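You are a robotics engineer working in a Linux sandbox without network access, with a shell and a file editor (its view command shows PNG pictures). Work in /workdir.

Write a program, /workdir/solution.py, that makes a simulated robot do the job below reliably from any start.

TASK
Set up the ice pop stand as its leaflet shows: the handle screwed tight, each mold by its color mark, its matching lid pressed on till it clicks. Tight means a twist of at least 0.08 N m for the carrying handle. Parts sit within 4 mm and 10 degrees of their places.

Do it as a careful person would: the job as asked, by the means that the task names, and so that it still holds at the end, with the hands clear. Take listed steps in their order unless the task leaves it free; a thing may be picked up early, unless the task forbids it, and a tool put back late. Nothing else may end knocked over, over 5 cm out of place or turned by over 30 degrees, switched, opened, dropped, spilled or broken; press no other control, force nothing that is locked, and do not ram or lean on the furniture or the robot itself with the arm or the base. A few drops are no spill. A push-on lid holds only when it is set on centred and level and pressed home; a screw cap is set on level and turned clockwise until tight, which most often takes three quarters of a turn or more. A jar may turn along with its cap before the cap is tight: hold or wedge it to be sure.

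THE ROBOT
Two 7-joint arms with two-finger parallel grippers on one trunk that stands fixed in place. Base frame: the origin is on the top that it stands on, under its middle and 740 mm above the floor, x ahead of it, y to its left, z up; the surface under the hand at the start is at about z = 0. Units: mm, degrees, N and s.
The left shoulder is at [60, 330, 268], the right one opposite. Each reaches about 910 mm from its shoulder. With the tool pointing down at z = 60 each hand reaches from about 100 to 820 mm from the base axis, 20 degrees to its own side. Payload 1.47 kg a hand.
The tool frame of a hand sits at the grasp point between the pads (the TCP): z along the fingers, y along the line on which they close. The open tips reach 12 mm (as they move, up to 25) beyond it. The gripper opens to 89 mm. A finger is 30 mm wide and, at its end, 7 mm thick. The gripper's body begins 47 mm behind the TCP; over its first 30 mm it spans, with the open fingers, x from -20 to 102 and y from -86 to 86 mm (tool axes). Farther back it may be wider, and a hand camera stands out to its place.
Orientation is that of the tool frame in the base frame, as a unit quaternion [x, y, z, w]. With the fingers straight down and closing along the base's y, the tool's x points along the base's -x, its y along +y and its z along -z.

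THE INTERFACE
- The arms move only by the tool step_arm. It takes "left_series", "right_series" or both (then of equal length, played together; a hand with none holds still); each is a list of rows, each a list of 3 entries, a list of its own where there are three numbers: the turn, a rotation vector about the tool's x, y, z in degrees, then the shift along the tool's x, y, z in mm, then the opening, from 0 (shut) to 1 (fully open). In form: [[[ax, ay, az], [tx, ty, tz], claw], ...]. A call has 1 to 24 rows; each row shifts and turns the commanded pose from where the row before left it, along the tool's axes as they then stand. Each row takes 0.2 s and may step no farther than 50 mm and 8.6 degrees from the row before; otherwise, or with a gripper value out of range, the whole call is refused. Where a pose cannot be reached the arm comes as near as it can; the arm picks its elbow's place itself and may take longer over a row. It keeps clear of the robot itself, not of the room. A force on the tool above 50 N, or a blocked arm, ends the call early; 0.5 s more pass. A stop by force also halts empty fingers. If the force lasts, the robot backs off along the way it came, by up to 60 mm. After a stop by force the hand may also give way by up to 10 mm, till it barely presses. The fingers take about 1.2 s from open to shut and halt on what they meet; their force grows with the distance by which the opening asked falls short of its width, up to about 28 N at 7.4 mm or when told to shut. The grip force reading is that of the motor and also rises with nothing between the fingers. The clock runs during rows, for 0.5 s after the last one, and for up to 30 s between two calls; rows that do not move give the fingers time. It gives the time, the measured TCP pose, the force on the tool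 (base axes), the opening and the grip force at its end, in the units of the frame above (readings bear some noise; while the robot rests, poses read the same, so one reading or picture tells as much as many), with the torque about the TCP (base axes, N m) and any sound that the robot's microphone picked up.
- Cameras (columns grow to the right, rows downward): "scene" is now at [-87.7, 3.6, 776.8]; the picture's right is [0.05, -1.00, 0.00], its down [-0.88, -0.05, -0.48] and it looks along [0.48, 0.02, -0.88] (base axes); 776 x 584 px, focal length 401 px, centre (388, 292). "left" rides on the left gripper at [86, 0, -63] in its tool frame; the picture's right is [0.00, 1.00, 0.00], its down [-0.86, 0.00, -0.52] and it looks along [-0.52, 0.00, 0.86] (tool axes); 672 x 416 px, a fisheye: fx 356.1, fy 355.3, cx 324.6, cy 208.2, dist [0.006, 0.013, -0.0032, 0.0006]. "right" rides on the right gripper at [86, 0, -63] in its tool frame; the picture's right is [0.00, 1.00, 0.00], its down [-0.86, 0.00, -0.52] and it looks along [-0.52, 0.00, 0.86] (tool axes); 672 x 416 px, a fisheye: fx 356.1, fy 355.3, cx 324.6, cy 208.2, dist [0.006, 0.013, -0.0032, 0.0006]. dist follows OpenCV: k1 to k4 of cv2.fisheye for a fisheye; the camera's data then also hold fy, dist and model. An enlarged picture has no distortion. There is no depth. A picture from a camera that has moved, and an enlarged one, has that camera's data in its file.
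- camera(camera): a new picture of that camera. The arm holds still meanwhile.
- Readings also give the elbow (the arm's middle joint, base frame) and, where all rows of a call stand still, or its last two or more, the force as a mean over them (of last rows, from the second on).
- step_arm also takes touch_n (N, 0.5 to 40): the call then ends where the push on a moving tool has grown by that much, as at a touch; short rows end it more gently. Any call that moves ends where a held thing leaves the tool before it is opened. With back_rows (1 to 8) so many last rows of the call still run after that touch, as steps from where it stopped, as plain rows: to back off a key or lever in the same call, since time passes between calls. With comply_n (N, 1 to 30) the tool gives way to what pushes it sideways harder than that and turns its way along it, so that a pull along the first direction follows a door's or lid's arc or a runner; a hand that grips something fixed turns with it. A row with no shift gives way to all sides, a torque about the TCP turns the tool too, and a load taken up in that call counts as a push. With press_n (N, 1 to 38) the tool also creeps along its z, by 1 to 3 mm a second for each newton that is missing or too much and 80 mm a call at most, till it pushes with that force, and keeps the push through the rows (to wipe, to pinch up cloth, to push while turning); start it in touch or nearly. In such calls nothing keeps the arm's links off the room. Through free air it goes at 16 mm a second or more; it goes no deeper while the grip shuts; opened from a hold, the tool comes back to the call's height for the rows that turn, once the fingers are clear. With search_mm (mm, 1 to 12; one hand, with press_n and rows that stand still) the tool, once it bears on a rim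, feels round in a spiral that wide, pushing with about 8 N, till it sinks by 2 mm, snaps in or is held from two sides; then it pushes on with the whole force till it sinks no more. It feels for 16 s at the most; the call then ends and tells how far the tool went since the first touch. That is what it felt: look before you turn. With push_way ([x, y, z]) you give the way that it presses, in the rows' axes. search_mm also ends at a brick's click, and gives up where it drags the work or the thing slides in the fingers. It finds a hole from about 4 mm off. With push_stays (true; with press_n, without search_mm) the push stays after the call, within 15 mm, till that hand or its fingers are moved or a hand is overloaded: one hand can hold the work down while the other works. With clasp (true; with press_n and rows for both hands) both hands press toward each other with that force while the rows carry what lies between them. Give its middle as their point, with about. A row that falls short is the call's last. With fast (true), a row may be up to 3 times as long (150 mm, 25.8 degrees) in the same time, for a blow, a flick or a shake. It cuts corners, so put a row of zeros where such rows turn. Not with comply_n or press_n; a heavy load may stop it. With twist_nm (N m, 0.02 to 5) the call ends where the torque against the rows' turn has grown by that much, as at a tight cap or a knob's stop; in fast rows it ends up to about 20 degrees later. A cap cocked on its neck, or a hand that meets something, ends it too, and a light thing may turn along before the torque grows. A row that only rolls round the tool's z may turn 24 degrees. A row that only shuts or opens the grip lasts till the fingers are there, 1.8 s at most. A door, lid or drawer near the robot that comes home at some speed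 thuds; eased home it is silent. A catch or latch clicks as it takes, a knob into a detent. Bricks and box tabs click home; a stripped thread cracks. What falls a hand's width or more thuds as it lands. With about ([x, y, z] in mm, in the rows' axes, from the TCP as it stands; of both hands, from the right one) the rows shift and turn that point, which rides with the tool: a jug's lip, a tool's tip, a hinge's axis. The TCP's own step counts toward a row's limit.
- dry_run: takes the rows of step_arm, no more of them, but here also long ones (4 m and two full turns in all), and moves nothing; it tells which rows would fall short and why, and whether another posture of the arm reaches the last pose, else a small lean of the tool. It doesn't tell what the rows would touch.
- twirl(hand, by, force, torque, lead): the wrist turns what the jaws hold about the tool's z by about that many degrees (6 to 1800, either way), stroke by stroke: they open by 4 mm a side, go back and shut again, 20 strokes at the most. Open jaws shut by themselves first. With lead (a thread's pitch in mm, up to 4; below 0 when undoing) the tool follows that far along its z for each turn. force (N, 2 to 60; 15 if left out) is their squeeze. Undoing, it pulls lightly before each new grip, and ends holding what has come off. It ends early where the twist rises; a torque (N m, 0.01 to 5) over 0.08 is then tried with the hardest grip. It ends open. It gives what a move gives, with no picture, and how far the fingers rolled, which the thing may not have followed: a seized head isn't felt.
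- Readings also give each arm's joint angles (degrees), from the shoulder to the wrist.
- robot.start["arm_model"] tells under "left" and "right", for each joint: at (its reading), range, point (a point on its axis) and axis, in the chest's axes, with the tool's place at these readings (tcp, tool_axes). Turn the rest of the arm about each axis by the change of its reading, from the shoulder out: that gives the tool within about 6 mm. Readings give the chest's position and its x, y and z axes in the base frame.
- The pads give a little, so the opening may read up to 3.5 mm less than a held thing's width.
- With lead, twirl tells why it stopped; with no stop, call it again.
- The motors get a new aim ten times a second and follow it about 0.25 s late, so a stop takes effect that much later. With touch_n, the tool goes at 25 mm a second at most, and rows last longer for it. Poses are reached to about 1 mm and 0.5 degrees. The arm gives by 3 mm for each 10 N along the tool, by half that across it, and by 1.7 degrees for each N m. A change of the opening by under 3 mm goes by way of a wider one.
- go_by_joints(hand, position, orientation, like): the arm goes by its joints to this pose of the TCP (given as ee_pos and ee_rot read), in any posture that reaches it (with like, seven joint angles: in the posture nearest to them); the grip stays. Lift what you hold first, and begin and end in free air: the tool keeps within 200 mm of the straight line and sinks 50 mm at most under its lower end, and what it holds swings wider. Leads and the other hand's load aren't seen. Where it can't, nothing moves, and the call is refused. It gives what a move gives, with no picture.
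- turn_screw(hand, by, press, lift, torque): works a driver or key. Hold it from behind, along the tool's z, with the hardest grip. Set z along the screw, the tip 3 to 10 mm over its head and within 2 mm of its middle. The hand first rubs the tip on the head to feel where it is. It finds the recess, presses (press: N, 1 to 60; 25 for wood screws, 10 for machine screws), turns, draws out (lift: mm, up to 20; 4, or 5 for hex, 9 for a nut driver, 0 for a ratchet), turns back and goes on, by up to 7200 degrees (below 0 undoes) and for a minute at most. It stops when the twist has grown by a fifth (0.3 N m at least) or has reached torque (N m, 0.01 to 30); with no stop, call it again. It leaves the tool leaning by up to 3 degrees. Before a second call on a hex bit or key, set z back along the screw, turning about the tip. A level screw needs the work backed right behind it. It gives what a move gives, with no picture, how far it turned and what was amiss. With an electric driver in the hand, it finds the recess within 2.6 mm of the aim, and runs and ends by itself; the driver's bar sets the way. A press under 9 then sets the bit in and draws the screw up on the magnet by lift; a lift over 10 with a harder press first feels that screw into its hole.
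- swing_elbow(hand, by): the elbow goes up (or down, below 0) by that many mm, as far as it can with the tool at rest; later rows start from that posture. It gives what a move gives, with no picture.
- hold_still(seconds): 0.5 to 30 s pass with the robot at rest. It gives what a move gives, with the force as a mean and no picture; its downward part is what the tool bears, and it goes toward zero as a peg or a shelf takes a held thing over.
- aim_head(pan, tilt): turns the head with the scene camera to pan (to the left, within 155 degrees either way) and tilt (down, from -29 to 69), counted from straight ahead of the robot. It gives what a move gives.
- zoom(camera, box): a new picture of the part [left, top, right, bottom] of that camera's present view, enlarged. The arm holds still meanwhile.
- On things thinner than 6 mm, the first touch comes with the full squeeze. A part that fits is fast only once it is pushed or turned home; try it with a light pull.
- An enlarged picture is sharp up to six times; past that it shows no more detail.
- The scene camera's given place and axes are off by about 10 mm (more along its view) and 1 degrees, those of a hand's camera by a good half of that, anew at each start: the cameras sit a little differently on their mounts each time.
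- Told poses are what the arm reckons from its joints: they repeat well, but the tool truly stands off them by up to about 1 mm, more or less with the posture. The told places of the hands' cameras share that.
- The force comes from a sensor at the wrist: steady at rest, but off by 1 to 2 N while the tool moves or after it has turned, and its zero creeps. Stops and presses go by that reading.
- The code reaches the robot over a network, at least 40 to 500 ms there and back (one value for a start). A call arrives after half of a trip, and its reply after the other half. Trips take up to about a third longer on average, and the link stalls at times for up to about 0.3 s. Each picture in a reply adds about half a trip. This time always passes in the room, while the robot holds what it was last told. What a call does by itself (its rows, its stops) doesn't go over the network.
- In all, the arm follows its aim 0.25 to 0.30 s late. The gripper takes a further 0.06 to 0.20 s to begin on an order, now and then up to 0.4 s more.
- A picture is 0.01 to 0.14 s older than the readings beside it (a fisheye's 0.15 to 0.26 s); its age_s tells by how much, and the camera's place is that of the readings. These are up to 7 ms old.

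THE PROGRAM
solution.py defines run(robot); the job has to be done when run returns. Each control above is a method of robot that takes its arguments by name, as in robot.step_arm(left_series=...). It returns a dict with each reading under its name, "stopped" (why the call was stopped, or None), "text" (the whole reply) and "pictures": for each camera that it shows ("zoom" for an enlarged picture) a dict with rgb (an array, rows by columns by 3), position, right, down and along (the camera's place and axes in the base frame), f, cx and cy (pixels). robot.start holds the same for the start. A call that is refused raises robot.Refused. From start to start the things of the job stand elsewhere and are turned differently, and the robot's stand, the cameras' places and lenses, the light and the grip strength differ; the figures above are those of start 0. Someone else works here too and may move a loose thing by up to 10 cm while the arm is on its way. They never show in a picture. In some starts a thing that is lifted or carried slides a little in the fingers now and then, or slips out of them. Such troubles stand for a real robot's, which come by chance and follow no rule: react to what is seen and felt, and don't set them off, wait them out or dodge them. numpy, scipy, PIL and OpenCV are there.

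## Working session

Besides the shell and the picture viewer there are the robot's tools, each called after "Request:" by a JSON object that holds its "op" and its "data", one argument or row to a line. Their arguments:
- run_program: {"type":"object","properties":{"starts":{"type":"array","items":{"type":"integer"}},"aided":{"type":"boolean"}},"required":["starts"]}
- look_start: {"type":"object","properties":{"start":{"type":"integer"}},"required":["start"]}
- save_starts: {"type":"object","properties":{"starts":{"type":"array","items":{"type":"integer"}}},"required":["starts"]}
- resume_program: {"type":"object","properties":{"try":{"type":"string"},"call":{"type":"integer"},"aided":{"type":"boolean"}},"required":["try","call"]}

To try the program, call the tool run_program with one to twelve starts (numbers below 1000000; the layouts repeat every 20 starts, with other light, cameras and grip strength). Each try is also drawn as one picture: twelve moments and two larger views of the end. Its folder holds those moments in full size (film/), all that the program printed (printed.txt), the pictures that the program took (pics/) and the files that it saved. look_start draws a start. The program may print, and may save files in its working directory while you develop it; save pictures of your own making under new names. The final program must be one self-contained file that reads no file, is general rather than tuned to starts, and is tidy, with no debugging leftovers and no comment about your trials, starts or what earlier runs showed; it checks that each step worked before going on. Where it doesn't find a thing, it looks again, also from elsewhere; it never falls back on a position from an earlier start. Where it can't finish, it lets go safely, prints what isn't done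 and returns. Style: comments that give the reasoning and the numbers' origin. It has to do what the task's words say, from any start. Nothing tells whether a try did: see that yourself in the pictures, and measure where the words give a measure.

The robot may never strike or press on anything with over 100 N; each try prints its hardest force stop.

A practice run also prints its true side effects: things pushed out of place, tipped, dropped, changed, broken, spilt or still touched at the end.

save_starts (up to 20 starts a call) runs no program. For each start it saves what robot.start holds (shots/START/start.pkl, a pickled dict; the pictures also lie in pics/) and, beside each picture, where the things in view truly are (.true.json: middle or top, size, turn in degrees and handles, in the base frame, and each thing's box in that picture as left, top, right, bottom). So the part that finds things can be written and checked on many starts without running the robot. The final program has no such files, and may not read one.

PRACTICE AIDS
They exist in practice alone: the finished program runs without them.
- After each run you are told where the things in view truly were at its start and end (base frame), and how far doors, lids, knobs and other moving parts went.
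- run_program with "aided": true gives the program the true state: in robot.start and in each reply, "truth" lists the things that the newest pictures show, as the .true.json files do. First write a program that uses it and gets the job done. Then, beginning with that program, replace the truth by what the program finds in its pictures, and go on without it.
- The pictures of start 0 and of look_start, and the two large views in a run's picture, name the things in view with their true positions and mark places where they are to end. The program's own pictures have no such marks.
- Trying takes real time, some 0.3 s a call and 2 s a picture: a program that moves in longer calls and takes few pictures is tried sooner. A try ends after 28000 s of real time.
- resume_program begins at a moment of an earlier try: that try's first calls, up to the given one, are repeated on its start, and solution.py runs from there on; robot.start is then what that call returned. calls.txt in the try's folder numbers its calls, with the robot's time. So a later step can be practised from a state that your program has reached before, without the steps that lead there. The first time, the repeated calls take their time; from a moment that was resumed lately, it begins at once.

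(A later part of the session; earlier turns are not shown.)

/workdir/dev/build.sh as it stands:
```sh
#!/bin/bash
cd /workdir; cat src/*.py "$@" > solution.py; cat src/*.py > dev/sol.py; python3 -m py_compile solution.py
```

```bash
cd /workdir && cat src/60_survey.py
```

```text
# ---------------------------------------------------------------------------
# Finding things
# ---------------------------------------------------------------------------

WORK_AREA = (90.0, 600.0), (-440.0, 440.0)
WIDE_AREA = (-60.0, 720.0), (-620.0, 620.0)     # as far as a hand can pick something up
SURE = 0.6      # support of a fit that is believed: wrong ones mostly get under 0.4
FAIR = 0.52     # just over what a mold gets that has slid along its own length
LIKELY = 0.4    # enough where there is other evidence, or where a closer look will follow
FLAT = (3, 3, 0.3, 0.1, 0.1, 3)     # spread of a thing that can only slide on what it stands on
ANYHOW = (5, 5, 5, 8, 8, 8)
# How parts come to rest, as turns about their z and then their y; the usual way first.
RESTING = {"mold": ((0, -88.6), (90, -87.3), (0, 0), (0, 180)),
           "lid": ((0, 77), (0, 103), (90, 70), (90, 109)),
           "handle": ((0, 0), (0, 86))}


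def resting(part, spot, way, yaw):
    """A part that rests in one of its ways with its middle over a spot of the ground."""
    pose = turn(z=yaw) @ turn(y=way[1]) @ turn(z=way[0]) @ shift(z=-MIDDLES[part.kind])
    return shift(*spot) @ shift(z=-carry(pose, np.concatenate(part.shape))[:, 2].min()) @ pose


def turned(part, pose, *change):
    """A part's pose turned about its middle by a rotation vector in the base's axes."""
    return nudge(pose, np.array([0, 0, 0, *change]), part.middle(pose))


def corners_of(part, margin, pose=None):
    """Points round a part, to enlarge a picture to."""
    cube = grid(1, 1, 1, 1)
    points = np.concatenate([carry(solid, cube) for solid in (part.pose if pose is None else pose) @ part.solid])
    return (points[:, None] + margin * cube).reshape(-1, 3)


class Survey(Rig):
    """Knows where the parts are."""

    def __init__(self, robot):
        super().__init__(robot)
        self.stand, self.handle = Part("stand", "any"), Part("handle", None)
        self.molds = {colour: Part("mold", colour) for colour in LEAFLET_ORDER}
        self.lids = {colour: Part("lid", colour) for colour in LEAFLET_ORDER}
        self.parts = [self.stand, self.handle, *self.molds.values(), *self.lids.values()]
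        self.seats = {}     # each colour's row and column in the stand
        self.rack = None

    def base_of(self, part):
        """What a part is fitted to."""
        return self.molds[part.colour] if part.kind == "lid" else self.stand

    def seat(self, part):
        """The part's pose when it is fitted, but for half turns."""
        if part.kind == "mold":
            row, column = self.seats[part.colour]
            return self.stand.pose @ shift(row * SLOT_ROW, column * SEAT_PITCH, MOLD_LENGTH - SLOT_DEPTH)
        return self.base_of(part).pose

    def finder(self, part, views):
        return Finder(views, part.shape, part.colour, self.things([part]))

    def overview(self, area=WORK_AREA):
        """An area as the head sees it, with the arms out of the way."""
        for arm in sorted(self.arms, key=lambda arm: -arm.sign * arm.pose[1, 3]):
            self.retire(arm)
        return self.look(None, np.array(list(itertools.product(*area, (0, 100)))))

    def close_views(self, points, count):
        """Views of some points from the empty hands, from directions at least 35 degrees apart."""
        middle, views = (points.min(0) + points.max(0)) / 2, []
        for arm in sorted(self.arms, key=lambda arm: -arm.sign * middle[1]):
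            for slant, yaw in itertools.product((30, 10, 45), (0, 180, 90, 135, 45, 240, 300)):
                if len(views) == count or arm.load:
                    break
                goal = viewpoint(middle, yaw * arm.sign, slant, 290)
                eye = carry(goal, CAMERA_IN_TOOL)
                if (all(angle_between(eye - middle, view.origin - middle) > 35 for view in views)
                        and not blocked(eye, middle[None] + (0, 0, 15), self.fixtures + PILLAR)[0]
                        and self.hand_room([goal], arm.width) > 25 and self.reach(arm, [goal])):
                    self.retire(self.other(arm))
                    self.travel(arm, goal)
                    views.append(self.look(arm, points))
        return views

    # -- The first look

    def survey(self):
        for part in self.parts:
            part.pose = None
        for arm in self.arms:
            self.grip(arm, FULLY_OPEN)
        scene = self.overview()
        self.stand.pose = self.find_stand(scene)
        self.find_rack([scene])
        # The handle is tall, so the hands have to know of it before they go anywhere.
        self.find_at_rest(self.handle, scene, [])
        views = [view for arm in self.arms for view in self.calibrate_hand(arm)]
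        scene = self.overview()
        self.calibrate_head(scene)
        self.read_marks(views)
        self.find_rack(views + [scene])
        for part in (*self.molds.values(), self.handle):
            self.find_at_rest(part, scene, views)

    def find_stand(self, view):
        marks = Finder([view], SHAPES["stand"], "any")
        seeds = [shift(*spot) @ turn(z=yaw) for spot in grid(60, 120, 180) + (270, 0, STAND_TOP)
                 for yaw in range(-90, 90, 9)]
        found = marks.search(seeds, grid(6, 30, 30), 6)[:4]
        seeds = [pose @ turn(z=yaw) for _, pose in found for yaw in (-6, -3, 0, 3, 6)]
        support, pose = marks.best(seeds, grid(2, 6, 6), 2, (5, 5, 20, 0.1, 0.1, 3))
        if support < SURE:
            raise Trouble("the stand was not found")
        # The scale tells the head's error, not the stand's height: back along the line of sight.
        sight = pose[:3, 3] - view.origin
        return shift(*(view.origin + sight * (STAND_TOP - view.origin[2]) / sight[2])) @ turn(z=heading(pose))

    def sighting(self, view):
        """The stand as one view shows it whose camera may be off: (support, pose)."""
        seeds = [self.stand.pose @ shift(z=up) @ turn(z=yaw) for yaw in (-2, 0, 2) for up in range(-24, 25, 8)]
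        return self.finder(self.stand, [view]).best(seeds, grid(3, 42, 42), 3, (10, 10, 15, 1.5, 1.5, 2), tries=3)

    def calibrate_hand(self, arm):
        """Look at the marks from near and far and from three sides to learn the mount's error."""
        views, sightings = [], []
        for yaw, slant, away in ((180, 30, 290), (90, 35, 260), (0, 5, 270), (0, 31, 165)):
            goal = viewpoint(self.stand.pose[:3, 3], yaw * arm.sign, slant, away)
            if self.hand_room([goal], arm.width) > 20 and self.reach(arm, [goal]):
                self.travel(arm, goal)
                view = self.look(arm)
                support, pose = self.sighting(view)
                if support > 0.7:
                    views.append(view)
                    sightings.append(pose)
        self.retire(arm)
        if len(views) < 3:
            raise Trouble(f"the {arm.side} camera did not find the stand")
        # The second hand is tied to the first one's result, so that the two agree.
        spread = (30, 30, 0.3, 3) if arm is self.arms[0] else (0.7, 0.7, 0.3, 0.3)
        error, pose, slack = calibrate(views, sightings, self.stand.pose, spread)
        if slack > 1.2:
            raise Trouble("the stand moved while it was looked at")
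        self.cameras[arm.side].error, self.stand.pose = error, pose
        return views

    def calibrate_head(self, view):
        support, pose = self.sighting(view)
        if support < SURE:
            raise Trouble("the head did not find the stand")
        self.cameras["scene"].error = calibrate([view], [pose], self.stand.pose, (0.3, 0.3, 0.3, 0.2))[0]

    def read_marks(self, views):
        """Give each colour the seat whose mark shows it best."""
        score = np.zeros((6, 6))
        for view in views:
            for seat, (row, column) in enumerate(SEATS):
                points = carry(self.stand.pose, grid(2, 2, 12) + (row * MARK_ROW, column * SEAT_PITCH, 0))
                uv = view.project(points)[None]
                seen = view.shows(uv) & ~blocked(view.origin, points, self.things([self.stand]) + view.hands)
                score[:, seat] += [np.mean(sample(view.likeness(colour), uv) * seen) for colour in LEAFLET_ORDER]
        seats = linear_sum_assignment(-score)[1]
        if score[range(6), seats].min() < 1.0:
            raise Trouble("the stand's marks could not be read")
        self.seats = {colour: SEATS[seat] for colour, seat in zip(LEAFLET_ORDER, seats)}

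    def find_rack(self, views):
        """Find the rack by the six lids' plates, and then each lid in it."""
        plates = Finder(views[-1:], [SHAPES["lid"][0] + (x, y, 0) for x, y in RACK_PLACES], "any")
        seeds = [shift(*spot) @ turn(z=yaw) for spot in grid(60, 120, 120) + (400, 0, RACK_TOP) for yaw in (-8, 0, 8)]
        support, self.rack = plates.best(seeds, grid(4, 32, 32), 4, (5, 5, 0.1, 0.1, 0.1, 4))
        if support < LIKELY:
            raise Trouble("the rack was not found")
        self.fixtures = [self.rack @ RACK, self.rack @ LEAFLET]
        places = [self.rack @ shift(x, y) for x, y in RACK_PLACES]
        for lid in self.lids.values():
            lid.pose = None
        for lid in self.lids.values():
            support, pose = self.finder(lid, views).best(places, grid(2, 6, 6), 2, (4, 4, 0.5, 0.5, 0.5, 4), tries=1)
            lid.pose = pose if support > LIKELY else None

    def ground(self, area, step):
        """A map of points on what a part could lie on: the stand, the rack, or else a board."""
        x, y = np.meshgrid(np.arange(*area[0], step), np.arange(*area[1], step), indexing="ij")
        points = np.stack([x, y, np.full_like(x, BOARD_TOP)], -1)
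        for solid, top in ((self.stand.pose @ self.stand.solid[0], STAND_TOP), (self.rack @ RACK, RACK_TOP)):
            points[(np.abs(carry(inverse(solid), points)[..., :2]) < 1).all(-1), 2] = top
        return points

    def candidates(self, part, view, ways, area):
        """Poses at which a view may show a part at rest: the best at each place, the best first."""
        if part.colour:
            others = self.things([part, self.stand])[len(self.fixtures):]
            spots = np.reshape(patches(view, part.colour, self.ground(area, 4.0) + (0, 0, 15), others, 6), (-1, 3))
            spots, step, twist = spots - (0, 0, 15), 4.0, 12
        else:   # The handle has no colour to go by, so every place is tried.
            spots, step, twist = self.ground(area, 56.0).reshape(-1, 3), 3.0, 8
            spots = spots[view.shows(view.project(spots))]
        # Upright, the handle looks the same from all sides and the others after a half turn.
        upright_yaws = range(0, 180, twist) if part.colour else (0,)
        shapes = [resting(part, (0, 0, 0), way, yaw) for way in ways
                  for yaw in (range(0, 360, twist) if way[1] % 180 else upright_yaws)]
        seeds, found = [shift(*spot) @ shape for spot in spots for shape in shapes], []
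        for _, pose in self.finder(part, [view]).search(seeds, grid(step, 28, 28), step):
            if len(found) < 6 and all(np.linalg.norm(part.middle(pose) - part.middle(known)) > 25 for known in found):
                found.append(pose)
        return found

    def find_at_rest(self, part, scene, views):
        """Look for a mold or the handle as it usually rests. From afar a mold's taper hardly
        shows, so it is tried both ways round."""
        seeds = self.candidates(part, scene, RESTING[part.kind][:1], WORK_AREA)
        if part.kind == "mold":
            seeds = [turned(part, pose, 0, 0, yaw) for pose in seeds[:2] for yaw in (0, 180)]
        part.pose = None
        if seeds:
            support, pose = self.finder(part, views + [scene]).best(seeds, grid(2, 8, 8), 2, (5, 5, 1, 0.1, 0.1, 6), tries=4)
            part.pose = pose if support > LIKELY else None

    # -- Looking again

    def sight(self, part, views, spread, needed=SURE):
        """Bring a part's pose up to date; tells whether it is still about where it was."""
        frame, finder = shift(*part.middle()), self.finder(part, views)
        support, pose = finder.fit(part.pose, spread, frame)
        if support < 0.75:
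            seeds = [turned(part, part.pose, 0, 0, yaw) for yaw in (-8, -4, 0, 4, 8)]
            other_support, other = finder.best(seeds, grid(2, 12, 12), 2, spread, frame)
            if other_support > support + 0.05:
                support, pose = other_support, other
        if support < needed:
            return False
        if part is self.stand:
            for other in self.parts:
                if other.fitted:
                    other.pose = pose @ inverse(part.pose) @ other.pose
        part.pose = pose
        return True

    def in_place(self, part, views):
        """Whether views, or else closer ones from elsewhere, show a part within 4 mm and 6 degrees
        of its seat. If not, its pose is what they do show."""
        seat = self.seat(part)
        for again in (False, True):
            part.pose = seat
            if again:
                views = self.close_views(corners_of(part, 30), 2)
            if not self.sight(part, views, (1.5, 1.5, 1.5, 2, 2, 2), LIKELY):
                part.pose = None
            elif distance(part.pose, seat) < 4 and angle_between(part.pose[:3, 2], seat[:3, 2]) < 6:
                part.pose = seat
                return True
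        return False

    def pin_to_stand(self, view):
        """Shift a view's camera so that it shows the slots where the stand is held to be. What it
        then measures near the stand is free of the errors of arm and mount."""
        support, pose = Finder([view], SLOTS, None, self.things([self.stand])).fit(
            self.stand.pose, (2, 2, 0.1, 0.1, 0.1, 0.5), reach=2.5)
        if support < SURE:
            raise Trouble("the stand is not where it was")
        view.origin = view.origin - (pose - self.stand.pose)[:3, 3]

    def sight_load(self, arm, views):
        """Measure how a held part sits: between the pads it slides and swivels, but stays centred."""
        part, pads = arm.load, arm.pose @ shift(z=PAD_MIDDLE)
        finder, spread = self.finder(part, views), (2, 0.7, 2, 3, 4, 3)
        support, pose = finder.fit(part.pose, spread, pads)
        if support < 0.75:
            seeds = [pads @ turn(y=swivel) @ inverse(pads) @ part.pose for swivel in range(-45, 46, 5)]
            other_support, other = finder.best(seeds, grid(2, x=20, z=24) @ pads[:3, :3].T, 2, spread, pads, tries=3)
            if other_support > support + 0.05:
                support, pose = other_support, other
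        if support < LIKELY:
            raise Trouble(f"the {part.name} is not seen in the {arm.side} hand")
        part.pose, arm.hold = pose, inverse(arm.pose) @ pose

    def follow(self, group, frame, view):
        """How a group of parts that stand on one thing has slid, as a motion; None if it is not seen."""
        shape = [carry(inverse(frame) @ part.pose, points) for part in group if part.colour for points in part.shape]
        colours = {part.colour for part in group if part.colour}
        finder = Finder([view], shape, colours.pop() if len(colours) == 1 else "any")
        support, pose = finder.fit(frame, FLAT)
        if support < SURE:
            seeds = [shift(*spot) @ frame @ turn(z=yaw) for spot in grid(52, 104, 104) for yaw in range(-48, 49, 6)]
            found = finder.search(seeds, grid(4, 28, 28), 4)[:4]
            seeds = [pose @ turn(z=yaw) for _, pose in found for yaw in (-3, 0, 3)]
            support, pose = finder.best(seeds, grid(2, 4, 4), 2, FLAT, tries=4)
        return pose @ inverse(frame) if support > FAIR else None

    def look_round(self):
        """See anew where everything is. A loose part that is not where it was counts as lost."""
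        scene = self.overview()
        group = [self.stand] + [part for part in self.parts if part.fitted]
        motion = self.follow(group, self.stand.pose, scene)
        if motion is None:
            raise Trouble("the stand was not found")
        for part in group:
            part.pose = motion @ part.pose
        loose = [part for part in self.parts if part not in group + [arm.load for arm in self.arms]
                 and part.pose is not None]
        racked = [part for part in loose if part.kind == "lid" and gap(part.pose @ part.solid, self.rack @ RACK) < -20]
        motion = self.follow(racked, self.rack, scene) if racked else None
        if motion is not None:
            self.rack, self.fixtures[0] = motion @ self.rack, motion @ self.fixtures[0]
            for lid in racked:
                lid.pose = motion @ lid.pose
        for part in loose:
            known = part.pose
            if not self.sight(part, [scene], FLAT, FAIR):
                part.pose = None
                if part.kind != "lid":
                    self.find_at_rest(part, scene, [])
            elif distance(part.pose, known) < 6:    # the head is no surer than that
                part.pose = known

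    def locate(self, part, guess):
        """Go and look at a place, and try the part there in every attitude: (support, pose)."""
        views = self.close_views(part.middle(guess) + grid(70, 70, 70, 70), 3)
        if len(views) < 2:
            return 0.0, guess
        finder = self.finder(part, views)
        support, pose = finder.best([guess, turned(part, guess, 0, 0, 180)], grid(3, 15, 15, 15), 3, ANYHOW)
        if support > 0.8:
            return support, pose
        seeds = [shift(*part.middle(guess)) @ turn(z=yaw) @ turn(y=tilt) @ turn(z=roll) @ shift(z=-MIDDLES[part.kind])
                 for tilt in range(0, 181, 18) for yaw in np.arange(0, 360, 18 / max(np.sin(np.radians(tilt)), 0.05))
                 for roll in range(0, 180 if part.colour else 1, 45)]
        seeds = [turned(part, seed, *change) for _, seed in finder.search(seeds, grid(6, 24, 24, 24), 6)[:6]
                 for change in grid(9, 9, 9, 9)]
        return max((support, pose), finder.best(seeds, grid(3, 6, 6, 6), 3, ANYHOW, tries=5), key=lambda fit: fit[0])

    def lookouts(self):
        """Views to seek a lost part in: from the head, then from the hands, which see what it can't."""
        for area in (WORK_AREA, WIDE_AREA):
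            yield self.overview(area), area
        for y in (0, 260, -260):
            for view in self.close_views(grid(170, 170, 170) + (330, y, 0), 2):
                yield view, WIDE_AREA

    def hunt(self, part):
        """Find a lost part, however it lies."""
        tried = []
        for view, area in self.lookouts():
            finder = self.finder(part, [view])
            # It may also have dropped into its seat, or back to where it came from.
            guesses = self.candidates(part, view, RESTING[part.kind], area) + [self.seat(part), part.home]
            fits = [finder.fit(guess, ANYHOW) for guess in guesses if guess is not None]
            for support, guess in sorted(fits, key=lambda fit: -fit[0])[:2]:
                if support > 0.3 and all(np.linalg.norm(part.middle(guess) - spot) > 25 for spot in tried):
                    tried.append(part.middle(guess))
                    support, pose = self.locate(part, guess)
                    if support > SURE:
                        part.pose = pose
                        return
        raise Trouble(f"the {part.name} was not found")
```

```bash
cd /workdir && cat src/70_plan.py src/80_job.py
```

```text
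# ---------------------------------------------------------------------------
# Choosing grasps
# ---------------------------------------------------------------------------

# Heights along a part: where the pads' middle goes when it is taken by its top end, to be fitted,
# or from the side, which leaves that end free for the other hand.
END_HOLD = {"mold": -6.0, "lid": 29.0, "handle": 137.0}
END_WIDTH = {"mold": 46.0, "lid": 22.0, "handle": 32.0}
SIDE_HOLD = {"mold": -55.0, "lid": -30.0, "handle": 70.0}
SIDE_WIDTH = {"mold": (42.0, 22.0), "lid": (11.0, 3.0), "handle": (12.0, 12.0)}     # along y, along x
# The way into the seat as (outward from the handle, up). It begins above the fitted parts, and a
# lid's plate, which would graze the knob, keeps outward till it is below it.
WAY_IN = {"mold": ((4, 100), (4, 60), (0, SLOT_DEPTH + 10), (0, 3)),
          "lid": ((5, 117), (5, STICK_LENGTH + 8), (3, STICK_LENGTH - 4), (0, 30), (0, 0)),
          "handle": ((0, 70), (0, STUD_HEIGHT + 8), (0, 0))}
AIR = 14.0      # the fingers come this much wider than a part
LOOSE = 7.0     # and let go this much wider: fitted molds are only 20 mm apart
BEST_FIT = 9.0  # the merit of a fitting with 6 mm of room all round and a good view


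class Grasp:
    """The tool's pose in a part's frame, the width between the pads, and how little it is liked."""

    def __init__(self, tool, width, cost, at_end):
        self.tool, self.hold = tool, inverse(tool)
        self.width, self.cost, self.at_end = width, cost, at_end


def end_grasps(kind):
    """From the top end. A leaning hand keeps its body off the handle, 32 mm from the slots."""
    choices = {"handle": itertools.product(range(0, 360, 45), (0,), (0,)),
               "mold": itertools.product((0, 180), (15, 20, -15, -22), (0, 5)),
               "lid": itertools.product((0, 180), (12, 20, -15, -22), (0,))}[kind]
    return [Grasp(shift(z=END_HOLD[kind] + higher) @ pointing_down(yaw, lean) @ shift(z=-PAD_MIDDLE),
                  END_WIDTH[kind], 0.1 * abs(lean) + 0.2 * higher, True) for yaw, lean, higher in choices]


def side_grasps(part, floor=-np.inf):
    """From the side; leaning or rolled, they can get by a neighbour."""
    grasps = []
    for side, yaw, lean, roll in itertools.product(range(0, 360, 90), (0, 180), (0, 15, -15, 30, -30, 50, -50),
                                                   (0, 8, -8, 14, -14)):
        width = SIDE_WIDTH[part.kind][side // 90 % 2]
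        tool = (shift(z=SIDE_HOLD[part.kind]) @ turn(z=side) @ turn(y=90) @ turn(x=roll) @ pointing_down(yaw, lean)
                @ shift(z=8 - fingertip(width)))
        # The tips reach 8 mm past the axis, or as far as the floor lets them.
        tips = min(lowest(part.pose @ tool @ hand_boxes(opening)[:2]) for opening in (width, width + AIR))
        back = max(0.0, floor + 2.5 - tips) / max(0.5, -(part.pose @ tool)[2, 2])
        if back < 10:
            # With the camera on the side of the top end, it sees the other hand come.
            cost = 0.1 * abs(lean) + 0.25 * abs(roll) + (yaw == 180) + (width < SIDE_WIDTH[part.kind][0])
            grasps.append(Grasp(tool @ shift(z=-back), width, cost, False))
    return grasps


class Planner(Survey):
    """Picks, among many grasps and poses, those with room round them that the arms can reach."""

    def __init__(self, robot):
        super().__init__(robot)
        self.failed_grasps = []     # tool poses at which a pick went wrong

    def outward(self, part):
        return self.stand.pose[:3, 0] * self.seats.get(part.colour, (0,))[0]

    def way_in(self, part, hold, yaw):
        """The tool's poses on the way into the seat."""
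        last = self.seat(part) @ turn(z=yaw) @ inverse(hold)
        return [shift(*(out * self.outward(part) + (0, 0, up))) @ last for out, up in WAY_IN[part.kind]]

    def room_on(self, way, part, hold):
        """The least gap round a hand and its part on the way into the seat, and as it lets go."""
        return self.hand_room([way[0]] + stepped(way[0], way[1:], 10), END_WIDTH[part.kind] + LOOSE,
                              [part, self.base_of(part), self.stand], hold @ part.solid, STAND_TOP)

    def plan_fit(self, arm, part, hold):
        """The best turn of a held part in its seat: (merit, yaw), or None if it is not held for that."""
        pads = carry(inverse(hold), (0, 0, PAD_MIDDLE)) - (0, 0, END_HOLD[part.kind])
        if angle_between(hold[:3, 2], (0, 0, -1)) > 40 or np.abs(pads).max() > 15:
            return None
        options = []
        for yaw in (range(0, 360, 45) if part.kind == "handle" else (0, 180)):
            way = self.way_in(part, hold, yaw)
            room = self.room_on(way, part, hold)
            # From the outer side the camera sees the seat past the handle and the other row.
            facing = way[-1][:3, 0] @ (self.stand.pose[:3, 0] if part.kind == "handle" else self.outward(part))
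            options.append((min(room, 6) + 3 * (abs(facing) if part.kind == "handle" else facing), room, yaw, way))
        for merit, room, yaw, way in sorted(options, key=lambda option: -option[0]):
            if room > 1.5 and self.reach(arm, way):
                return merit, yaw
        return None

    def plan_pick(self, part):
        """The hand and grasp to take a part with: by its top end if that leads to the seat."""
        options, floor = [], carry(part.pose, np.concatenate(part.shape))[:, 2].min()
        for grasp in end_grasps(part.kind) + side_grasps(part, floor):
            tool = part.pose @ grasp.tool
            if angle_between(tool[:3, 2], (0, 0, -1)) < 50:
                poses = [shift(z=up) @ tool for up in range(90, -1, -15)]
                room = min(self.hand_room(poses, opening, [part], floor=floor)
                           for opening in (grasp.width + AIR, grasp.width))
                failures = sum(distance(tool, failed) < 15 and angle_between(tool[:3, 2], failed[:3, 2]) < 12
                               for failed in self.failed_grasps)
                if room > 1.0:
                    merit = min(room, 9) - grasp.cost + 20 * grasp.at_end - 6 * failures
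                    options += [(merit + 0.02 * arm.sign * tool[1, 3], arm, grasp, poses) for arm in self.arms]
        best, takeovers = None, {}
        for merit, arm, grasp, poses in sorted(options, key=lambda option: -option[0]):
            if best and best[0] >= merit + BEST_FIT:
                break
            if grasp.at_end:
                fitting = self.plan_fit(arm, part, grasp.hold)
            else:
                if arm not in takeovers:
                    fittings = [self.plan_fit(self.other(arm), part, end.hold) for end in end_grasps(part.kind)]
                    takeovers[arm] = max(filter(None, fittings), default=None)
                fitting = takeovers[arm]
            if fitting and (not best or merit + fitting[0] > best[0]) and self.reach(arm, poses):
                best = merit + fitting[0], arm, grasp
        if not best:
            raise Trouble(f"there is no room to take the {part.name}")
        return best[1:]

    def plan_handover(self, giver):
        """Where a part changes hands: the giver's pose, and the taker's grasp.

        That is by the top end. If the giver has that end but the part has slid, it is taken by
        the side, to be given back.
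        """
        part, taker = giver.load, self.other(giver)
        given, options = inverse(giver.hold), []
        going = [given @ shift(z=-back) @ hand_boxes(giver.width + AIR) for back in (0, 25, 50)]
        for grasp in end_grasps(part.kind) + [grasp for grasp in side_grasps(part) if grasp.cost < 2]:
            room = gap([grasp.tool @ shift(z=-back) @ hand_boxes(grasp.width + AIR) for back in (0, 25, 50)], going)
            fitting = room > 3 and (self.plan_fit(taker, part, grasp.hold) if grasp.at_end else (-BEST_FIT, None))
            if fitting:
                options.append((fitting[0] + min(room, 10) / 2 - grasp.cost, grasp))
        places = sorted(itertools.product((200, 250, 300), (210, 130), (0, 25, -25), (0, 15, -15)),
                        key=lambda p: p[0] / 50 - p[1] / 100 + abs(p[2]) / 30 + abs(p[3]) / 15)
        for _, grasp in sorted(options, key=lambda option: -option[0]):
            # The hands come from above like the arms of a V, each from its own side.
            up, across = -given[:3, 2] - grasp.tool[:3, 2], (grasp.tool[:3, 2] - given[:3, 2]) * giver.sign
            frame = shift(*part.middle(np.eye(4)))
            frame[:3, :3] = np.transpose([v / np.linalg.norm(v) for v in (np.cross(across, up), across, up)])
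            for height, side, yaw, tip in places:
                pose = shift(320, side * giver.sign, height) @ turn(z=yaw) @ turn(x=tip) @ inverse(frame)
                gives = [pose @ given @ shift(z=-back) for back in (0, 60)]
                takes = [pose @ grasp.tool @ shift(z=-back) for back in (60, 0)]
                if self.hand_room(gives + takes, 60, [part]) < 20:
                    continue
                giving, taking = self.reach(giver, gives), self.reach(taker, takes)
                if giving and taking and self.arm_room(taker, takes[:1], taking[:1], gives[0], giving[0]) > 10:
                    return gives[0], grasp
        raise Trouble(f"there is no room to pass the {part.name} over")


# ---------------------------------------------------------------------------
# The job
# ---------------------------------------------------------------------------

ATTEMPTS = 8            # at one part
FAULTS = Trouble, ValueError, cv2.error     # a picture that can't be worked on is a trouble like any other
THREAD_PITCH = 1.25     # the stud is an M8
TWIST = 0.15            # N m: about twice what counts as tight


class Job(Planner):

    # -- Taking parts

    def pick(self, part):
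        arm, grasp = self.plan_pick(part)
        self.retire(self.other(arm))
        self.grip(arm, grasp.width + AIR)
        self.travel(arm, shift(z=85) @ part.pose @ grasp.tool)
        # Look from above and once more from just over it: someone may have moved it meanwhile.
        planned = part.pose
        for heights in ((42,), (36, 0)):
            if not self.sight(part, [self.look(arm, corners_of(part, 20))], (3, 3, 0.7, 0.1, 0.1, 3)):
                part.pose = None
                raise Trouble(f"the {part.name} is no longer there")
            if distance(part.pose, planned) > 6:
                raise Trouble(f"the {part.name} is not quite where it was")
            goal = part.pose @ grasp.tool
            short = self.feel(arm, *[shift(z=up) @ goal for up in heights])
            if short > 5:
                break
        if short > 5 or not self.take(arm, part, grasp):
            self.failed_grasps.append(goal)
            self.move(arm, shift(z=60) @ arm.pose)
            raise Trouble(f"the fingers did not get round the {part.name}")
        part.home = part.pose
        self.move(arm, shift(z=90) @ arm.pose)
        return arm

    def take(self, arm, part, grasp):
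        """Shut the fingers on a part, which centres it; if its width is wrong, open them again."""
        self.grip(arm, 0.0)
        if abs(arm.width - grasp.width) > min(4.5, grasp.width / 2):
            self.grip(arm, grasp.width + AIR)
            return False
        hold = inverse(arm.pose) @ part.pose
        arm.load, arm.hold, arm.held_width = part, shift(y=-(hold @ grasp.tool)[1, 3]) @ hold, arm.width
        return True

    def hand_over(self, giver):
        part, taker = giver.load, self.other(giver)
        place, grasp = self.plan_handover(giver)
        self.travel(giver, place)
        self.grip(taker, grasp.width + AIR + 4)
        self.travel(taker, part.pose @ grasp.tool @ shift(z=-60))
        self.sight_load(giver, [self.look(giver), self.look(taker)])
        goal = part.pose @ grasp.tool
        way = [goal @ shift(z=-back) for back in (50, 25, 0)]
        if gap(np.array(way)[:, None] @ hand_boxes(taker.width), giver.hand()) < 1.5 or not taker.follow(way, taker.joints):
            raise Trouble(f"the {part.name} has slid in the {giver.side} hand")
        short = self.feel(taker, *way)
        try:
            self.check_load(giver)
            if short > 5 or not self.take(taker, part, grasp):
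                raise Trouble(f"the fingers did not get round the {part.name}")
        except Trouble:
            self.move(taker, taker.pose @ shift(z=-60))
            raise
        giver.load = None
        self.grip(giver, giver.width + AIR)
        self.move(giver, giver.pose @ shift(z=-60))
        self.retire(giver)
        self.check_load(taker)
        return taker

    def settle(self, arm, goal, sideways):
        """Lower a held part the last bit by feel; if it lands on an edge, try to either side of that.
        Tells whether it came down to within 3 mm, or clicked."""
        clicks = self.clicks
        for off in (0, -2.5, 2.5, -5, 5):
            aim = shift(*(off * sideways)) @ goal
            self.feel(arm, shift(z=3) @ arm.pose, shift(z=10) @ aim, shift(z=-5) @ aim, force=5.0, stride=2.0)
            if (arm.pose - goal)[2, 3] < 3 or self.clicks > clicks:
                return True
        return False

    def put_back(self, arm):
        """Set a held part down where it was picked up: as it lay there, or else upright."""
        part = arm.load
        floor = carry(part.home, np.concatenate(part.shape))[:, 2].min()
        spot = *part.middle(part.home)[:2], floor
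        uprights = [resting(part, spot, (0, 0), yaw) for yaw in range(0, 360, 45)]
        for pose in [part.home, part.home @ turn(z=180)] + uprights:
            way = [shift(z=up) @ pose @ inverse(arm.hold) for up in (90, 45, 0)]
            if self.hand_room(way, arm.width + LOOSE, [part], floor=floor) > 0 and self.reach(arm, way):
                break
        else:   # in any attitude, as it is held
            way = [shift(*spot[:2], z) @ pointing_down(90 * arm.sign) for z in (260, 20)]
        self.retire(self.other(arm))
        self.travel(arm, way[0])
        if self.feel(arm, shift(z=10) @ way[-1]) < 4:
            self.settle(arm, way[-1], way[-1][:3, 0] * (1, 1, 0))
        arm.load = None
        self.grip(arm, arm.width + LOOSE)
        self.move(arm, shift(z=80) @ arm.pose)

    # -- Fitting them

    def line_up(self, arm, yaw):
        """Look at the seat and the held part in one picture; gives the way in as it then is."""
        part, view = arm.load, self.look(arm)
        if not self.sight(self.stand, [view], FLAT):
            raise Trouble("the stand is not where it was")
        self.sight_load(arm, [view])
        if part.kind == "lid" and not self.sight(self.base_of(part), [view], (1.5, 1.5, 0.1, 0.3, 0.3, 2), LIKELY):
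            raise Trouble(f"the {part.colour} mold is not seen in its slot")
        way = self.way_in(part, arm.hold, yaw)
        if self.room_on(way, part, arm.hold) < 0.5 or not arm.follow(stepped(arm.pose, way[1:], 20), arm.joints):
            raise Trouble(f"the {part.name} has slid in the {arm.side} hand")
        return way

    def back_out(self, arm, part, up):
        """Straight up out of the seat, then outward past the handle's knob."""
        self.move(arm, shift(z=30) @ arm.pose, shift(*(6 * self.outward(part) + (0, 0, up))) @ arm.pose)

    def let_go(self, arm):
        """Leave a part in its seat, and look whether it sits there."""
        part, arm.load = arm.load, None
        self.grip(arm, arm.width + LOOSE)
        self.back_out(arm, part, 70)
        part.fitted = self.in_place(part, [self.look(arm)])
        if not part.fitted:
            raise Trouble(f"the {part.name} is not seen in its place")

    def seat_mold(self, arm, yaw):
        mold = arm.load
        self.ease(arm, *self.line_up(arm, yaw)[1:3])
        way = self.line_up(arm, yaw)
        # Only from deep in its slot does a mold drop home rather than topple.
        if self.feel(arm, shift(z=-4) @ way[2], way[3], force=8.0) > 6:
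            raise Trouble(f"the {mold.name} stuck on its way into the slot")
        self.let_go(arm)

    def press_lid(self, arm, yaw):
        lid, clicks = arm.load, self.clicks
        # One look, from up high: lower down, the stick's tip is lost against a mold of its colour.
        way = self.line_up(arm, yaw)
        self.ease(arm, *way[:-1])
        if self.settle(arm, way[-1], self.outward(lid)):
            # A lid that is set on right clicks under a light touch; at 30 N its tab slides in the fingers.
            for force in (10, 16, 22):
                if self.clicks == clicks:
                    self.feel(arm, shift(z=-8) @ arm.pose, force=force, stride=2.0)
        if self.clicks == clicks:
            raise Trouble(f"the {lid.name} did not click")
        self.let_go(arm)

    def hold_stand(self, helper, worker_poses):
        """Press on one end of the stand with shut fingers, leaning well away from the handle."""
        options = []
        for end, yaw, lean in itertools.product((1, -1), (0, 25, -25, 50, -50), (50, 42)):
            # The camera is on the upper, inner side; the tips' outer corner touches.
            place = shift(0, 80 * end) @ turn(z=90 * end + yaw) @ pointing_down(0, -lean) @ shift(16, 0, -fingertip(0))
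            poses = [shift(z=up) @ self.stand.pose @ place for up in (70, 40, 0)]
            room = min(self.hand_room(poses, 0, [self.stand, self.handle], floor=0),
                       gap(poses[-1] @ hand_boxes(0), np.array(worker_poses)[:, None] @ hand_boxes(48)))
            options.append((min(room, 12) - 0.1 * abs(yaw) + 0.05 * helper.sign * poses[0][1, 3], room, place, poses))
        for _, room, place, poses in sorted(options, key=lambda option: -option[0]):
            if room > 5 and self.reach(helper, poses):
                break
        else:
            raise Trouble("there is no room to hold the stand")
        self.grip(helper, 0.0)
        self.travel(helper, poses[0])
        if not self.sight(self.stand, [self.look(helper)], FLAT):
            raise Trouble("the stand is not where it was")
        self.ease(helper, shift(z=10) @ self.stand.pose @ place)
        if not 2 < self.feel(helper, shift(z=-8) @ self.stand.pose @ place, force=3.0, stride=2.0) < 13:
            raise Trouble("the fingers did not meet the stand")
        self.call("step_arm", **{f"{helper.side}_series": [[[0, 0, 0], [0, 0, 0], 0.0]] * 4}, press_n=10,
                  push_stays=True, push_way=(helper.pose[:3, :3].T @ (0, 0, -1)).tolist())

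    def stud_views(self):
        """The stud and what is just over it, enlarged, from both hands."""
        near = carry(self.stand.pose, grid(1, 1, 1, 1) * (22, 22, 30) + (0, 0, 25))
        views = [self.look(arm, near) for arm in self.arms]
        for view in views:
            self.pin_to_stand(view)
        return views

    def set_on_stud(self, arm, yaw):
        """Lower the socket over the stud; tells whether it went on.

        It has under 1 mm of play, which is about how well a move lands, so this may take a few
        goes. Once on, it sinks 7 mm to where the thread begins.
        """
        handle = arm.load
        self.ease(arm, self.line_up(arm, yaw)[1])
        for go in range(8):
            self.sight_load(arm, self.stud_views())
            way = self.way_in(handle, arm.hold, yaw)
            if distance(arm.pose, way[1]) < 0.6 + 0.3 * go or go == 7:
                self.feel(arm, shift(z=(way[2] - arm.pose)[2, 3]) @ arm.pose, force=3.0, stride=2.0)
                if (handle.pose - self.stand.pose)[2, 3] < STUD_HEIGHT - 4:
                    return True
            if go < 7:
                self.move(arm, way[1])
        return False

    def screw_handle(self, arm, yaw):
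        handle = arm.load
        on = self.set_on_stud(arm, yaw)
        # The wrist turns about the tool's axis. If the handle has slid off that, and the stud
        # holds it up, take it anew.
        square = shift(z=END_HOLD["handle"] + 4) @ self.stand.pose @ pointing_down(heading(arm.pose) - heading(self.stand.pose))
        square = square @ shift(z=-PAD_MIDDLE)
        slid = np.linalg.norm((square - arm.pose)[:2, 3]) > 2 or misturn(square, arm.pose) > 2
        if slid and not on:
            raise Trouble("the handle did not go onto the stud")
        arm.load, handle.pose = None, self.seat(handle)
        if slid:
            self.grip(arm, END_WIDTH["handle"] + AIR)
            self.move(arm, square)
        for _ in range(4):      # it takes three turns
            stop = self.call("twirl", hand=arm.side, by=720, torque=TWIST, lead=THREAD_PITCH)["stopped"] or ""
            if "torque" in stop:
                break
        arm.opening = arm.width
        seen = self.sight(handle, self.stud_views(), (0.5, 0.5, 2, 0.5, 0.5, 0.1))
        if "torque" in stop and seen and distance(handle.pose, self.stand.pose) < 2.5:
            handle.pose, handle.fitted = self.seat(handle), True
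            self.back_out(arm, handle, 70)
            return
        if stop:    # it has stuck above its seat
            self.call("twirl", hand=arm.side, by=-1440, lead=-THREAD_PITCH)
            self.grip(arm, END_WIDTH["handle"] + AIR)
        raise Trouble("the handle did not screw home")

    # -- The whole

    def fit(self, part):
        """One attempt at a part, from wherever it is now."""
        arm = next((arm for arm in self.arms if arm.load is part), None)
        if not arm:
            if part.pose is None:
                self.hunt(part)
            arm = self.pick(part)
        for handovers in range(3):
            fitting = self.plan_fit(arm, part, arm.hold)
            if fitting or handovers == 2:
                break
            arm = self.hand_over(arm)
        if not fitting:
            raise Trouble(f"there is no room to fit the {part.name}")
        yaw, helper = fitting[1], self.other(arm)
        try:
            if part is self.handle:
                last = self.way_in(part, arm.hold, yaw)[-1]
                self.hold_stand(helper, [last @ turn(z=roll) for roll in range(0, 360, 15)])
            self.travel(arm, self.way_in(part, arm.hold, yaw)[0])
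            {"handle": self.screw_handle, "mold": self.seat_mold, "lid": self.press_lid}[part.kind](arm, yaw)
        except Trouble:
            if arm.pose[2, 3] < 230:
                self.back_out(arm, part, 90)
            raise
        finally:
            if helper.pose[2, 3] < 100:
                self.move(helper, shift(z=70) @ helper.pose)

    def persist(self, part):
        """Attempts at a part, with a look round after each trouble."""
        failures = 0    # with the present grip; after three it is given up for a new one
        for attempt in range(ATTEMPTS):
            try:
                if failures >= 3:
                    self.empty_hands()
                    failures = 0
                if attempt:
                    self.look_round()
                self.fit(part)
                return
            except FAULTS as fault:
                print(f"Trouble: {fault}.")
                failures = failures + 1 if any(arm.load for arm in self.arms) else 0
        self.empty_hands()

    def empty_hands(self):
        for arm in self.arms:
            if arm.load:
                self.put_back(arm)

    def assemble(self):
        """The handle, the molds and the lids, in the leaflet's order."""
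        for part in self.parts[1:]:
            if not part.fitted and (part.kind != "lid" or self.base_of(part).fitted):
                self.persist(part)

    def inspect(self):
        """A last look at the whole. A lid in its place shows that its mold is in its own."""
        self.look_round()
        scene = self.look(None, corners_of(self.handle, 100, self.stand.pose))
        for part in self.parts[1:]:
            if part.fitted and not (part.kind == "mold" and self.lids[part.colour].fitted):
                part.fitted = self.in_place(part, [scene])

    def stand_down(self):
        self.empty_hands()
        for arm in self.arms:
            self.retire(arm)


def tried(step, times):
    """Do a step till it ends without a fault, so many times at most; tells whether it did."""
    for _ in range(times):
        try:
            step()
            return True
        except FAULTS as fault:
            print(f"Trouble: {fault}.")
    return False


def run(robot):
    job = Job(robot)
    if tried(job.survey, 4) and tried(job.assemble, 1):
        tried(job.inspect, 2)
    tried(job.stand_down, 3)
    left = [part.name for part in job.parts[1:] if not part.fitted]
    print("Not done: " + ", ".join(left) if left else "All parts are fitted.")
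```

```bash
cd /workdir && cat dev/spy.py dev/full.py dev/fake.py dev/resume.py dev/show.py; nproc; free -g
```

```text
# ---- dev wrapper -----------------------------------------------------------
import pickle, time, functools, traceback
np.set_printoptions(precision=1, suppress=True, linewidth=220)
SPY = dict(views=[], truth=None, t=0, calls=0, n=0)
def _truth_update(tr):
    if not tr: return
    old = SPY.setdefault('tr', [])
    SPY['truth'] = tr
def _wrap(cls, name, after=None, before=None):
    f = getattr(cls, name)
    @functools.wraps(f)
    def g(*a, **k):
        if before: before(*a, **k)
        r = f(*a, **k)
        if after: after(r, *a, **k)
        return r
    setattr(cls, name, g)
class SpyRobot:
    def __init__(s, robot):
        s._r = robot; s.start = robot.start; s.Refused = robot.Refused; _truth_update(robot.start.get('truth'))
    def __getattr__(s, name):
        f = getattr(s._r, name)
        def g(**k):
            SPY['calls'] += 1
            r = f(**k); SPY['t'] = r.get('t', SPY['t'])
            if r.get('pictures'): _truth_update(r.get('truth'))
            extra = [l for l in r['text'].split('\n') if not any(l.startswith(p) for p in ('t:', 'left_', 'right_', 'chest', 'head pan', 'left joints', 'right joints', 'stopped'))] if name not in ('camera', 'zoom') else []
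            if r['stopped'] or extra:
                h = k.get('hand') or ('left' if 'left_series' in k else 'right')
                print(f"   [{SPY['calls']} t{SPY['t']:.0f}] {name} {h} {np.array(r[h+'_ee_pos'])} F{np.array(r[h+'_wrist_force'])} w{r[h+'_grip_width']} {(r['stopped'] or '').replace('the force on the tool changed by as much as was asked','TOUCH').split('; the commanded')[0][:150]} {' | '.join(extra)[:200]}")
            return r
        return g
def _after_take(view, cam, *a, **k):
    view.index = len(SPY['views']); view.cam = cam.name; view.truth = SPY['truth']
    p = {k: v for k, v in view.picture.items() if k != 'rgb'}
    SPY['views'].append(dict(p=p, jpg=cv2.imencode('.jpg', view.picture['rgb'], [1, 97, cv2.IMWRITE_JPEG_SAMPLING_FACTOR, cv2.IMWRITE_JPEG_SAMPLING_FACTOR_444])[1], cam=cam.name, mount=view.mount, white=cam.white, error=cam.error, hands=view.hands, truth=SPY['truth'], call=SPY['calls']))
_wrap(Camera, 'take', _after_take)
def _kind(shape):
    return next((k for k, v in SHAPES.items() if v is shape), 'slots' if shape is SLOTS else 'rack')
def _vs_truth(kind, pose, truth):
    names = dict(stand='pop stand', mold='pop mold', lid='stick lid', handle='carrying handle')
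    if not truth or kind not in names: return ''
    c = carry(pose, (0, 0, dict(stand=-12.5, mold=-42.5, lid=-9, handle=71.5)[kind]))
    ts = [t for t in truth if t['name'] == names[kind]]
    if not ts: return ''
    t = min(ts, key=lambda t: np.linalg.norm(c - t['centre']))
    return f"err{c - t['centre']} tilt {angle_between(pose[:3, 2], (0, 0, 1)):.0f}/{t['tilt']}"
DEPTH = [0]
def _log_fit(name):
    f = getattr(Finder, name)
    def g(self, *a, **k):
        DEPTH[0] += 1; t0 = time.process_time()
        try: r = f(self, *a, **k)
        finally: DEPTH[0] -= 1
        if not DEPTH[0]:
            kind = _kind(self.shape); v = self.views[-1]
            SPY.setdefault('fits', []).append(dict(kind=kind, colour=self.colour, views=[x.index for x in self.views], pose=r[1], support=r[0], way=self.in_the_way, args=a, kw=k, fn=name, origins=[(x.origin, x.axes) for x in self.views]))
            print(f"   fit{len(SPY['fits'])-1} {kind} {self.colour} v{v.index}({v.cam[0]}{len(self.views)}) s{r[0]:.2f} {r[1][:3, 3]} h{heading(r[1]):.0f} {_vs_truth(kind, r[1], v.truth)} {time.process_time()-t0:.1f}s")
        return r
    setattr(Finder, name, g)
_log_fit('fit'); _log_fit('best')
def checkpoint(job):
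    SPY.setdefault('ckpt', {})[SPY['calls']] = dict(parts=[(p.pose, p.fitted, p.home) for p in job.parts], fixtures=job.fixtures, seats=job.seats,
        cams={k: (c.white, c.error) for k, c in job.cameras.items()}, extra={k: v for k, v in vars(job).items() if k in ('rack',)},
        arms=[(a.opening, job.parts.index(a.load) if a.load else None, a.hold) for a in job.arms])
def restore(robot, state, call):
    robot.start['pictures'] = {h: robot.camera(camera=h)['pictures'][h] for h in ('left', 'right')}
    job = Job(robot)
    for p, s in zip(job.parts, state['parts']): p.pose, p.fitted, p.home = s[0], s[1], s[-1]
    job.fixtures, job.seats = state['fixtures'], state['seats']; vars(job).update(state['extra'])
    for k, (w, e) in state['cams'].items(): job.cameras[k].white, job.cameras[k].error = w, e
    for a, (o, l, h) in zip(job.arms, state['arms']): a.opening, a.load, a.hold, a.held_width = o, job.parts[l] if l is not None else None, h, a.width
    SPY['calls'] += call
    return job
def trace(cls, *names):
    for name in names:
        def before(self, *a, _n=name, **k):
            print(f"[{SPY['calls']} t{SPY['t']:.0f}] {_n}", *[getattr(x, 'side', None) or getattr(x, 'name', '') for x in a])
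            if _n in ('pick', 'hand_over', 'hunt', 'look_round', 'hold_stand'): checkpoint(self)
        if hasattr(cls, name): _wrap(cls, name, before=before)
_cal = calibrate
def calibrate(*a):
    r = _cal(*a); print('   calibrate', r[0][:3], (r[0][3:]).round(2).tolist(), r[1][:3, 3], f'h{heading(r[1]):.1f} slack {r[2]:.1f}'); return r
def spied(f):
    def run(robot):
        t0 = time.time()
        try: f(SpyRobot(robot))
        except Exception: print('\n'.join(l[:160] for l in traceback.format_exc().split('\n') if l.strip(' ^~'))[-900:])
        finally:
            pickle.dump(dict(views=SPY['views'], fits=SPY.get('fits'), ckpt=SPY.get('ckpt')), open('spy.pkl', 'wb'))
            print(f"END calls {SPY['calls']} views {len(SPY['views'])} t {SPY['t']:.0f} cpu {time.process_time():.0f} real {time.time()-t0:.0f}")
    return run
trace(Job, 'pick', 'hand_over', 'seat_mold', 'press_lid', 'screw_handle', 'hold_stand', 'hunt', 'put_back', 'look_round', 'locate', 'inspect')
run = spied(run)
# offline planner test: kinematic fake robot
from t1 import *
class Fake:
    class Refused(Exception): pass
    def __init__(s,n):
        s.start=pickle.load(open(f'/workdir/shots/{n}/start.pkl','rb')); s.state=dict(s.start); s.t=0
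        s.arms={h:Arm(s.start,h) for h in('left','right')}
        s.truth=json.load(open(f'/workdir/shots/{n}/pics/000_scene.true.json'))['things']
    def reply(s):
        for h,a in s.arms.items():
            s.state.update({h+'_ee_pos':a.pose[:3,3].copy(),h+'_ee_rot':Rotation.from_matrix(a.pose[:3,:3]).as_quat(),h+'_joint angles':a.joints,h+'_grip_width':a.width})
        return dict(s.state,text='',stopped=None)
    def aim_head(s,**k): return s.reply()
    def camera(s,camera): return dict(pictures=s.start['pictures'])
    def go_by_joints(s,hand,like,**k): s.arms[hand].joints=np.array(like); s.t+=1; return s.reply()
    def step_arm(s,**k):
        for h,a in s.arms.items():
            for r,t,c in k.get(h+'_series',[]):
                assert np.linalg.norm(r)<=8.6 and np.linalg.norm(t)<=50,(r,t)
                a.pose=a.pose@shift(*t)@turn(*r); a.joints=a.solve(a.pose,a.joints); a.width=c*88.7; s.t+=.2
        s.t+=.7
        return s.reply()
def world(P,f):
    T=f.truth; g=lambda n:[t for t in T if t['name']==n]
    t=g('pop stand')[0]; P.stand.pose=shift(*t['centre'][:2],37)@turn(z=t['yaw']+90)
    P.seats={'yellow': (1, -1), 'blue': (1, 0), 'pink': (1, 1), 'purple': (-1, -1), 'black': (-1, 0), 'green': (-1, 1)}
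    for c,t in zip(('purple','yellow','green','blue','black','pink'),g('pop mold')): P.molds[c].pose=resting(P.molds[c],(*t['centre'][:2],10),RESTING['mold'][0],t['yaw']+90)
    for c,t in zip(('green','pink','black','yellow','purple','blue'),g('stick lid')): P.lids[c].pose=shift(*t['centre'][:2],80)
    P.handle.pose=shift(*g('carrying handle')[0]['centre'][:2],10)
    rack=shift(*np.mean([l.pose[:3,3] for l in P.lids.values()],0)); P.rack=rack; P.fixtures=[rack@RACK,rack@LEAFLET]
def desc(T): return f"yaw{(heading(T)):.0f} lean{angle_between(T[:3,2],(0,0,-1))*np.sign(T[2,0]*-1+1e-9):.0f}"
def dry(n,verbose=True):
    f=Fake(n); P=Planner(f); world(P,f); t0=time.time()
    for a in sorted(P.arms, key=lambda arm: -arm.sign * arm.pose[1, 3]): P.retire(a)
    for part in [P.handle,*P.molds.values(),*P.lids.values()]:
        try:
            t=time.time(); arm,g=P.plan_pick(part); P.retire(P.other(arm)); P.grip(arm,g.width+AIR); tool=part.pose@g.tool
            msg=f"{part.name}: {arm.side[0]} {desc(tool)} cost{g.cost:.1f}"
            P.travel(arm,shift(z=70)@tool); P.move(arm,tool); P.grip(arm,g.width); arm.load,arm.hold,arm.held_width=part,g.hold,arm.width; P.move(arm,shift(z=90)@tool)
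            if not g.at_end:
                T,g=P.plan_handover(arm); P.travel(arm,T); b=P.other(arm); P.grip(b,g.width+AIR); tool=part.pose@g.tool
                msg+=f" | ho {T[:3,3].round()} {desc(T)} / {desc(tool)}"
                P.travel(b,tool@shift(z=-60)); P.move(b,tool); P.grip(b,g.width); b.load,b.hold,arm.load,b.held_width=part,g.hold,None,b.width
                P.grip(arm,56); P.move(arm,arm.pose@shift(z=-60)); P.retire(arm); arm=b
            m,yaw=P.plan_fit(arm,part,arm.hold); way=P.way_in(part,arm.hold,yaw); P.travel(arm,way[0]); P.move(arm,*way[1:]); arm.load=None; part.fitted=True
            P.move(arm,way[0]); msg+=f" | fit {desc(way[-1])} m{m:.1f} {time.time()-t:.1f}s"
            if verbose: print(msg)
        except Exception as e:
            print(n,'FAIL',msg,'>>',part.name,repr(e)); import traceback; print(traceback.format_exc().split('\n')[2]); return
    print(n,'ok',f'{f.t:.0f}s sim, {time.time()-t0:.1f}s cpu')
if __name__=='__main__':
    for n in sys.argv[1:]: dry(int(n),len(sys.argv)<4)
# resume.py RUN CALL [body-file]: builds solution.py that restores the checkpoint and runs body (default: go on with the job)
import sys,pickle,glob,base64,os
D=pickle.load(open(glob.glob(f'/workdir/runs/{sys.argv[1]}*/spy.pkl')[0],'rb')); c=int(sys.argv[2])
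body=open(sys.argv[3]).read() if len(sys.argv)>3 else "def body(job):\n    job.assemble(); job.inspect(); job.stand_down()\n"
open('/workdir/dev/_res.py','w').write(body+f"\nimport base64\n@spied\ndef run(robot):\n    body(restore(robot, pickle.loads(base64.b64decode({base64.b64encode(pickle.dumps(D['ckpt'][c]))!r})), {c}))\n")
os.system('bash /workdir/dev/build.sh dev/spy.py dev/full.py dev/_res.py')
# show.py RUN f12 f13 v3 ... : overlays of fits / plain views
from t1 import *
import glob
def load(run):
    return pickle.load(open(glob.glob(f'/workdir/runs/{run}*/spy.pkl')[0],'rb'))
def view(D,i):
    d=D['views'][i]; v=View(dict(d['p'],rgb=cv2.imdecode(d['jpg'],1)),d['mount'],d['white'],d['error'],d['hands']); v.truth=d['truth']; v.index=i; v.cam=d['cam']; return v
def finder(D,k):
    f=D['fits'][k]; V=[view(D,i) for i in f['views']]
    for v,(o,a) in zip(V,f['origins']): v.origin,v.axes=o,a
    shape=SHAPES.get(f['kind']) or (f['kind']=='slots' and SLOTS) or [SHAPES['lid'][0]+(x,y,0) for x,y in RACK_PLACES]
    return f,Finder(V,shape,f['colour'],f['way'])
def bgr(v): return (np.clip(v.picture['rgb']/v.picture['rgb'].mean()*.45,0,1)**.8*255).astype(np.uint8)[:,:,::-1].copy()
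def overlay(F,v,pose,m=30,size=420):
    uv=v.project(carry(pose,np.concatenate(F.shape))); H,W=v.image.shape[:2]
    a=np.clip(uv.min(0)-m,0,[W-20,H-20]).astype(int); b=np.clip(uv.max(0)+m,a+20,[W,H]).astype(int)
    s=size/max(b-a); im=cv2.resize(bgr(v)[a[1]:b[1],a[0]:b[0]],None,fx=s,fy=s,interpolation=cv2.INTER_CUBIC)
    pts,n,f,c=F.edges(v,pose,max(2,.6*v.pixels_per_mm(pose[:3,3])))
    for u,ok in zip(v.project(pts),c>.3): cv2.circle(im,tuple(np.round(((u-a)*s-.5)*8).astype(int)),7,(0,255,0) if ok else (0,0,255),-1,cv2.LINE_AA,3)
    return im
if __name__=='__main__':
    D=load(sys.argv[1]); ims=[]; size=420
    for a in sys.argv[2:]:
        if a[0]=='s': size=int(a[1:]); continue
        if a[0]=='v':
            im=bgr(view(D,int(a[1:]))); s=size/max(im.shape); out=[cv2.resize(im,None,fx=s,fy=s,interpolation=cv2.INTER_AREA)]
        else:
            f,F=finder(D,int(a[1:])); out=[overlay(F,v,f['pose'],size=size) for v in (F.views[-2:] if a[0]=='f' else F.views)]
        for im in out: cv2.putText(im,a,(2,14),0,.5,(0,255,255)); ims.append(im)
    sheet(ims,min(len(ims),max(1,1700//size)),'/workdir/pics/a.png')
2
               total        used        free      shared  buff/cache   available
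Mem:               3           0           3           0           0           3
Swap:              0           0           0
```

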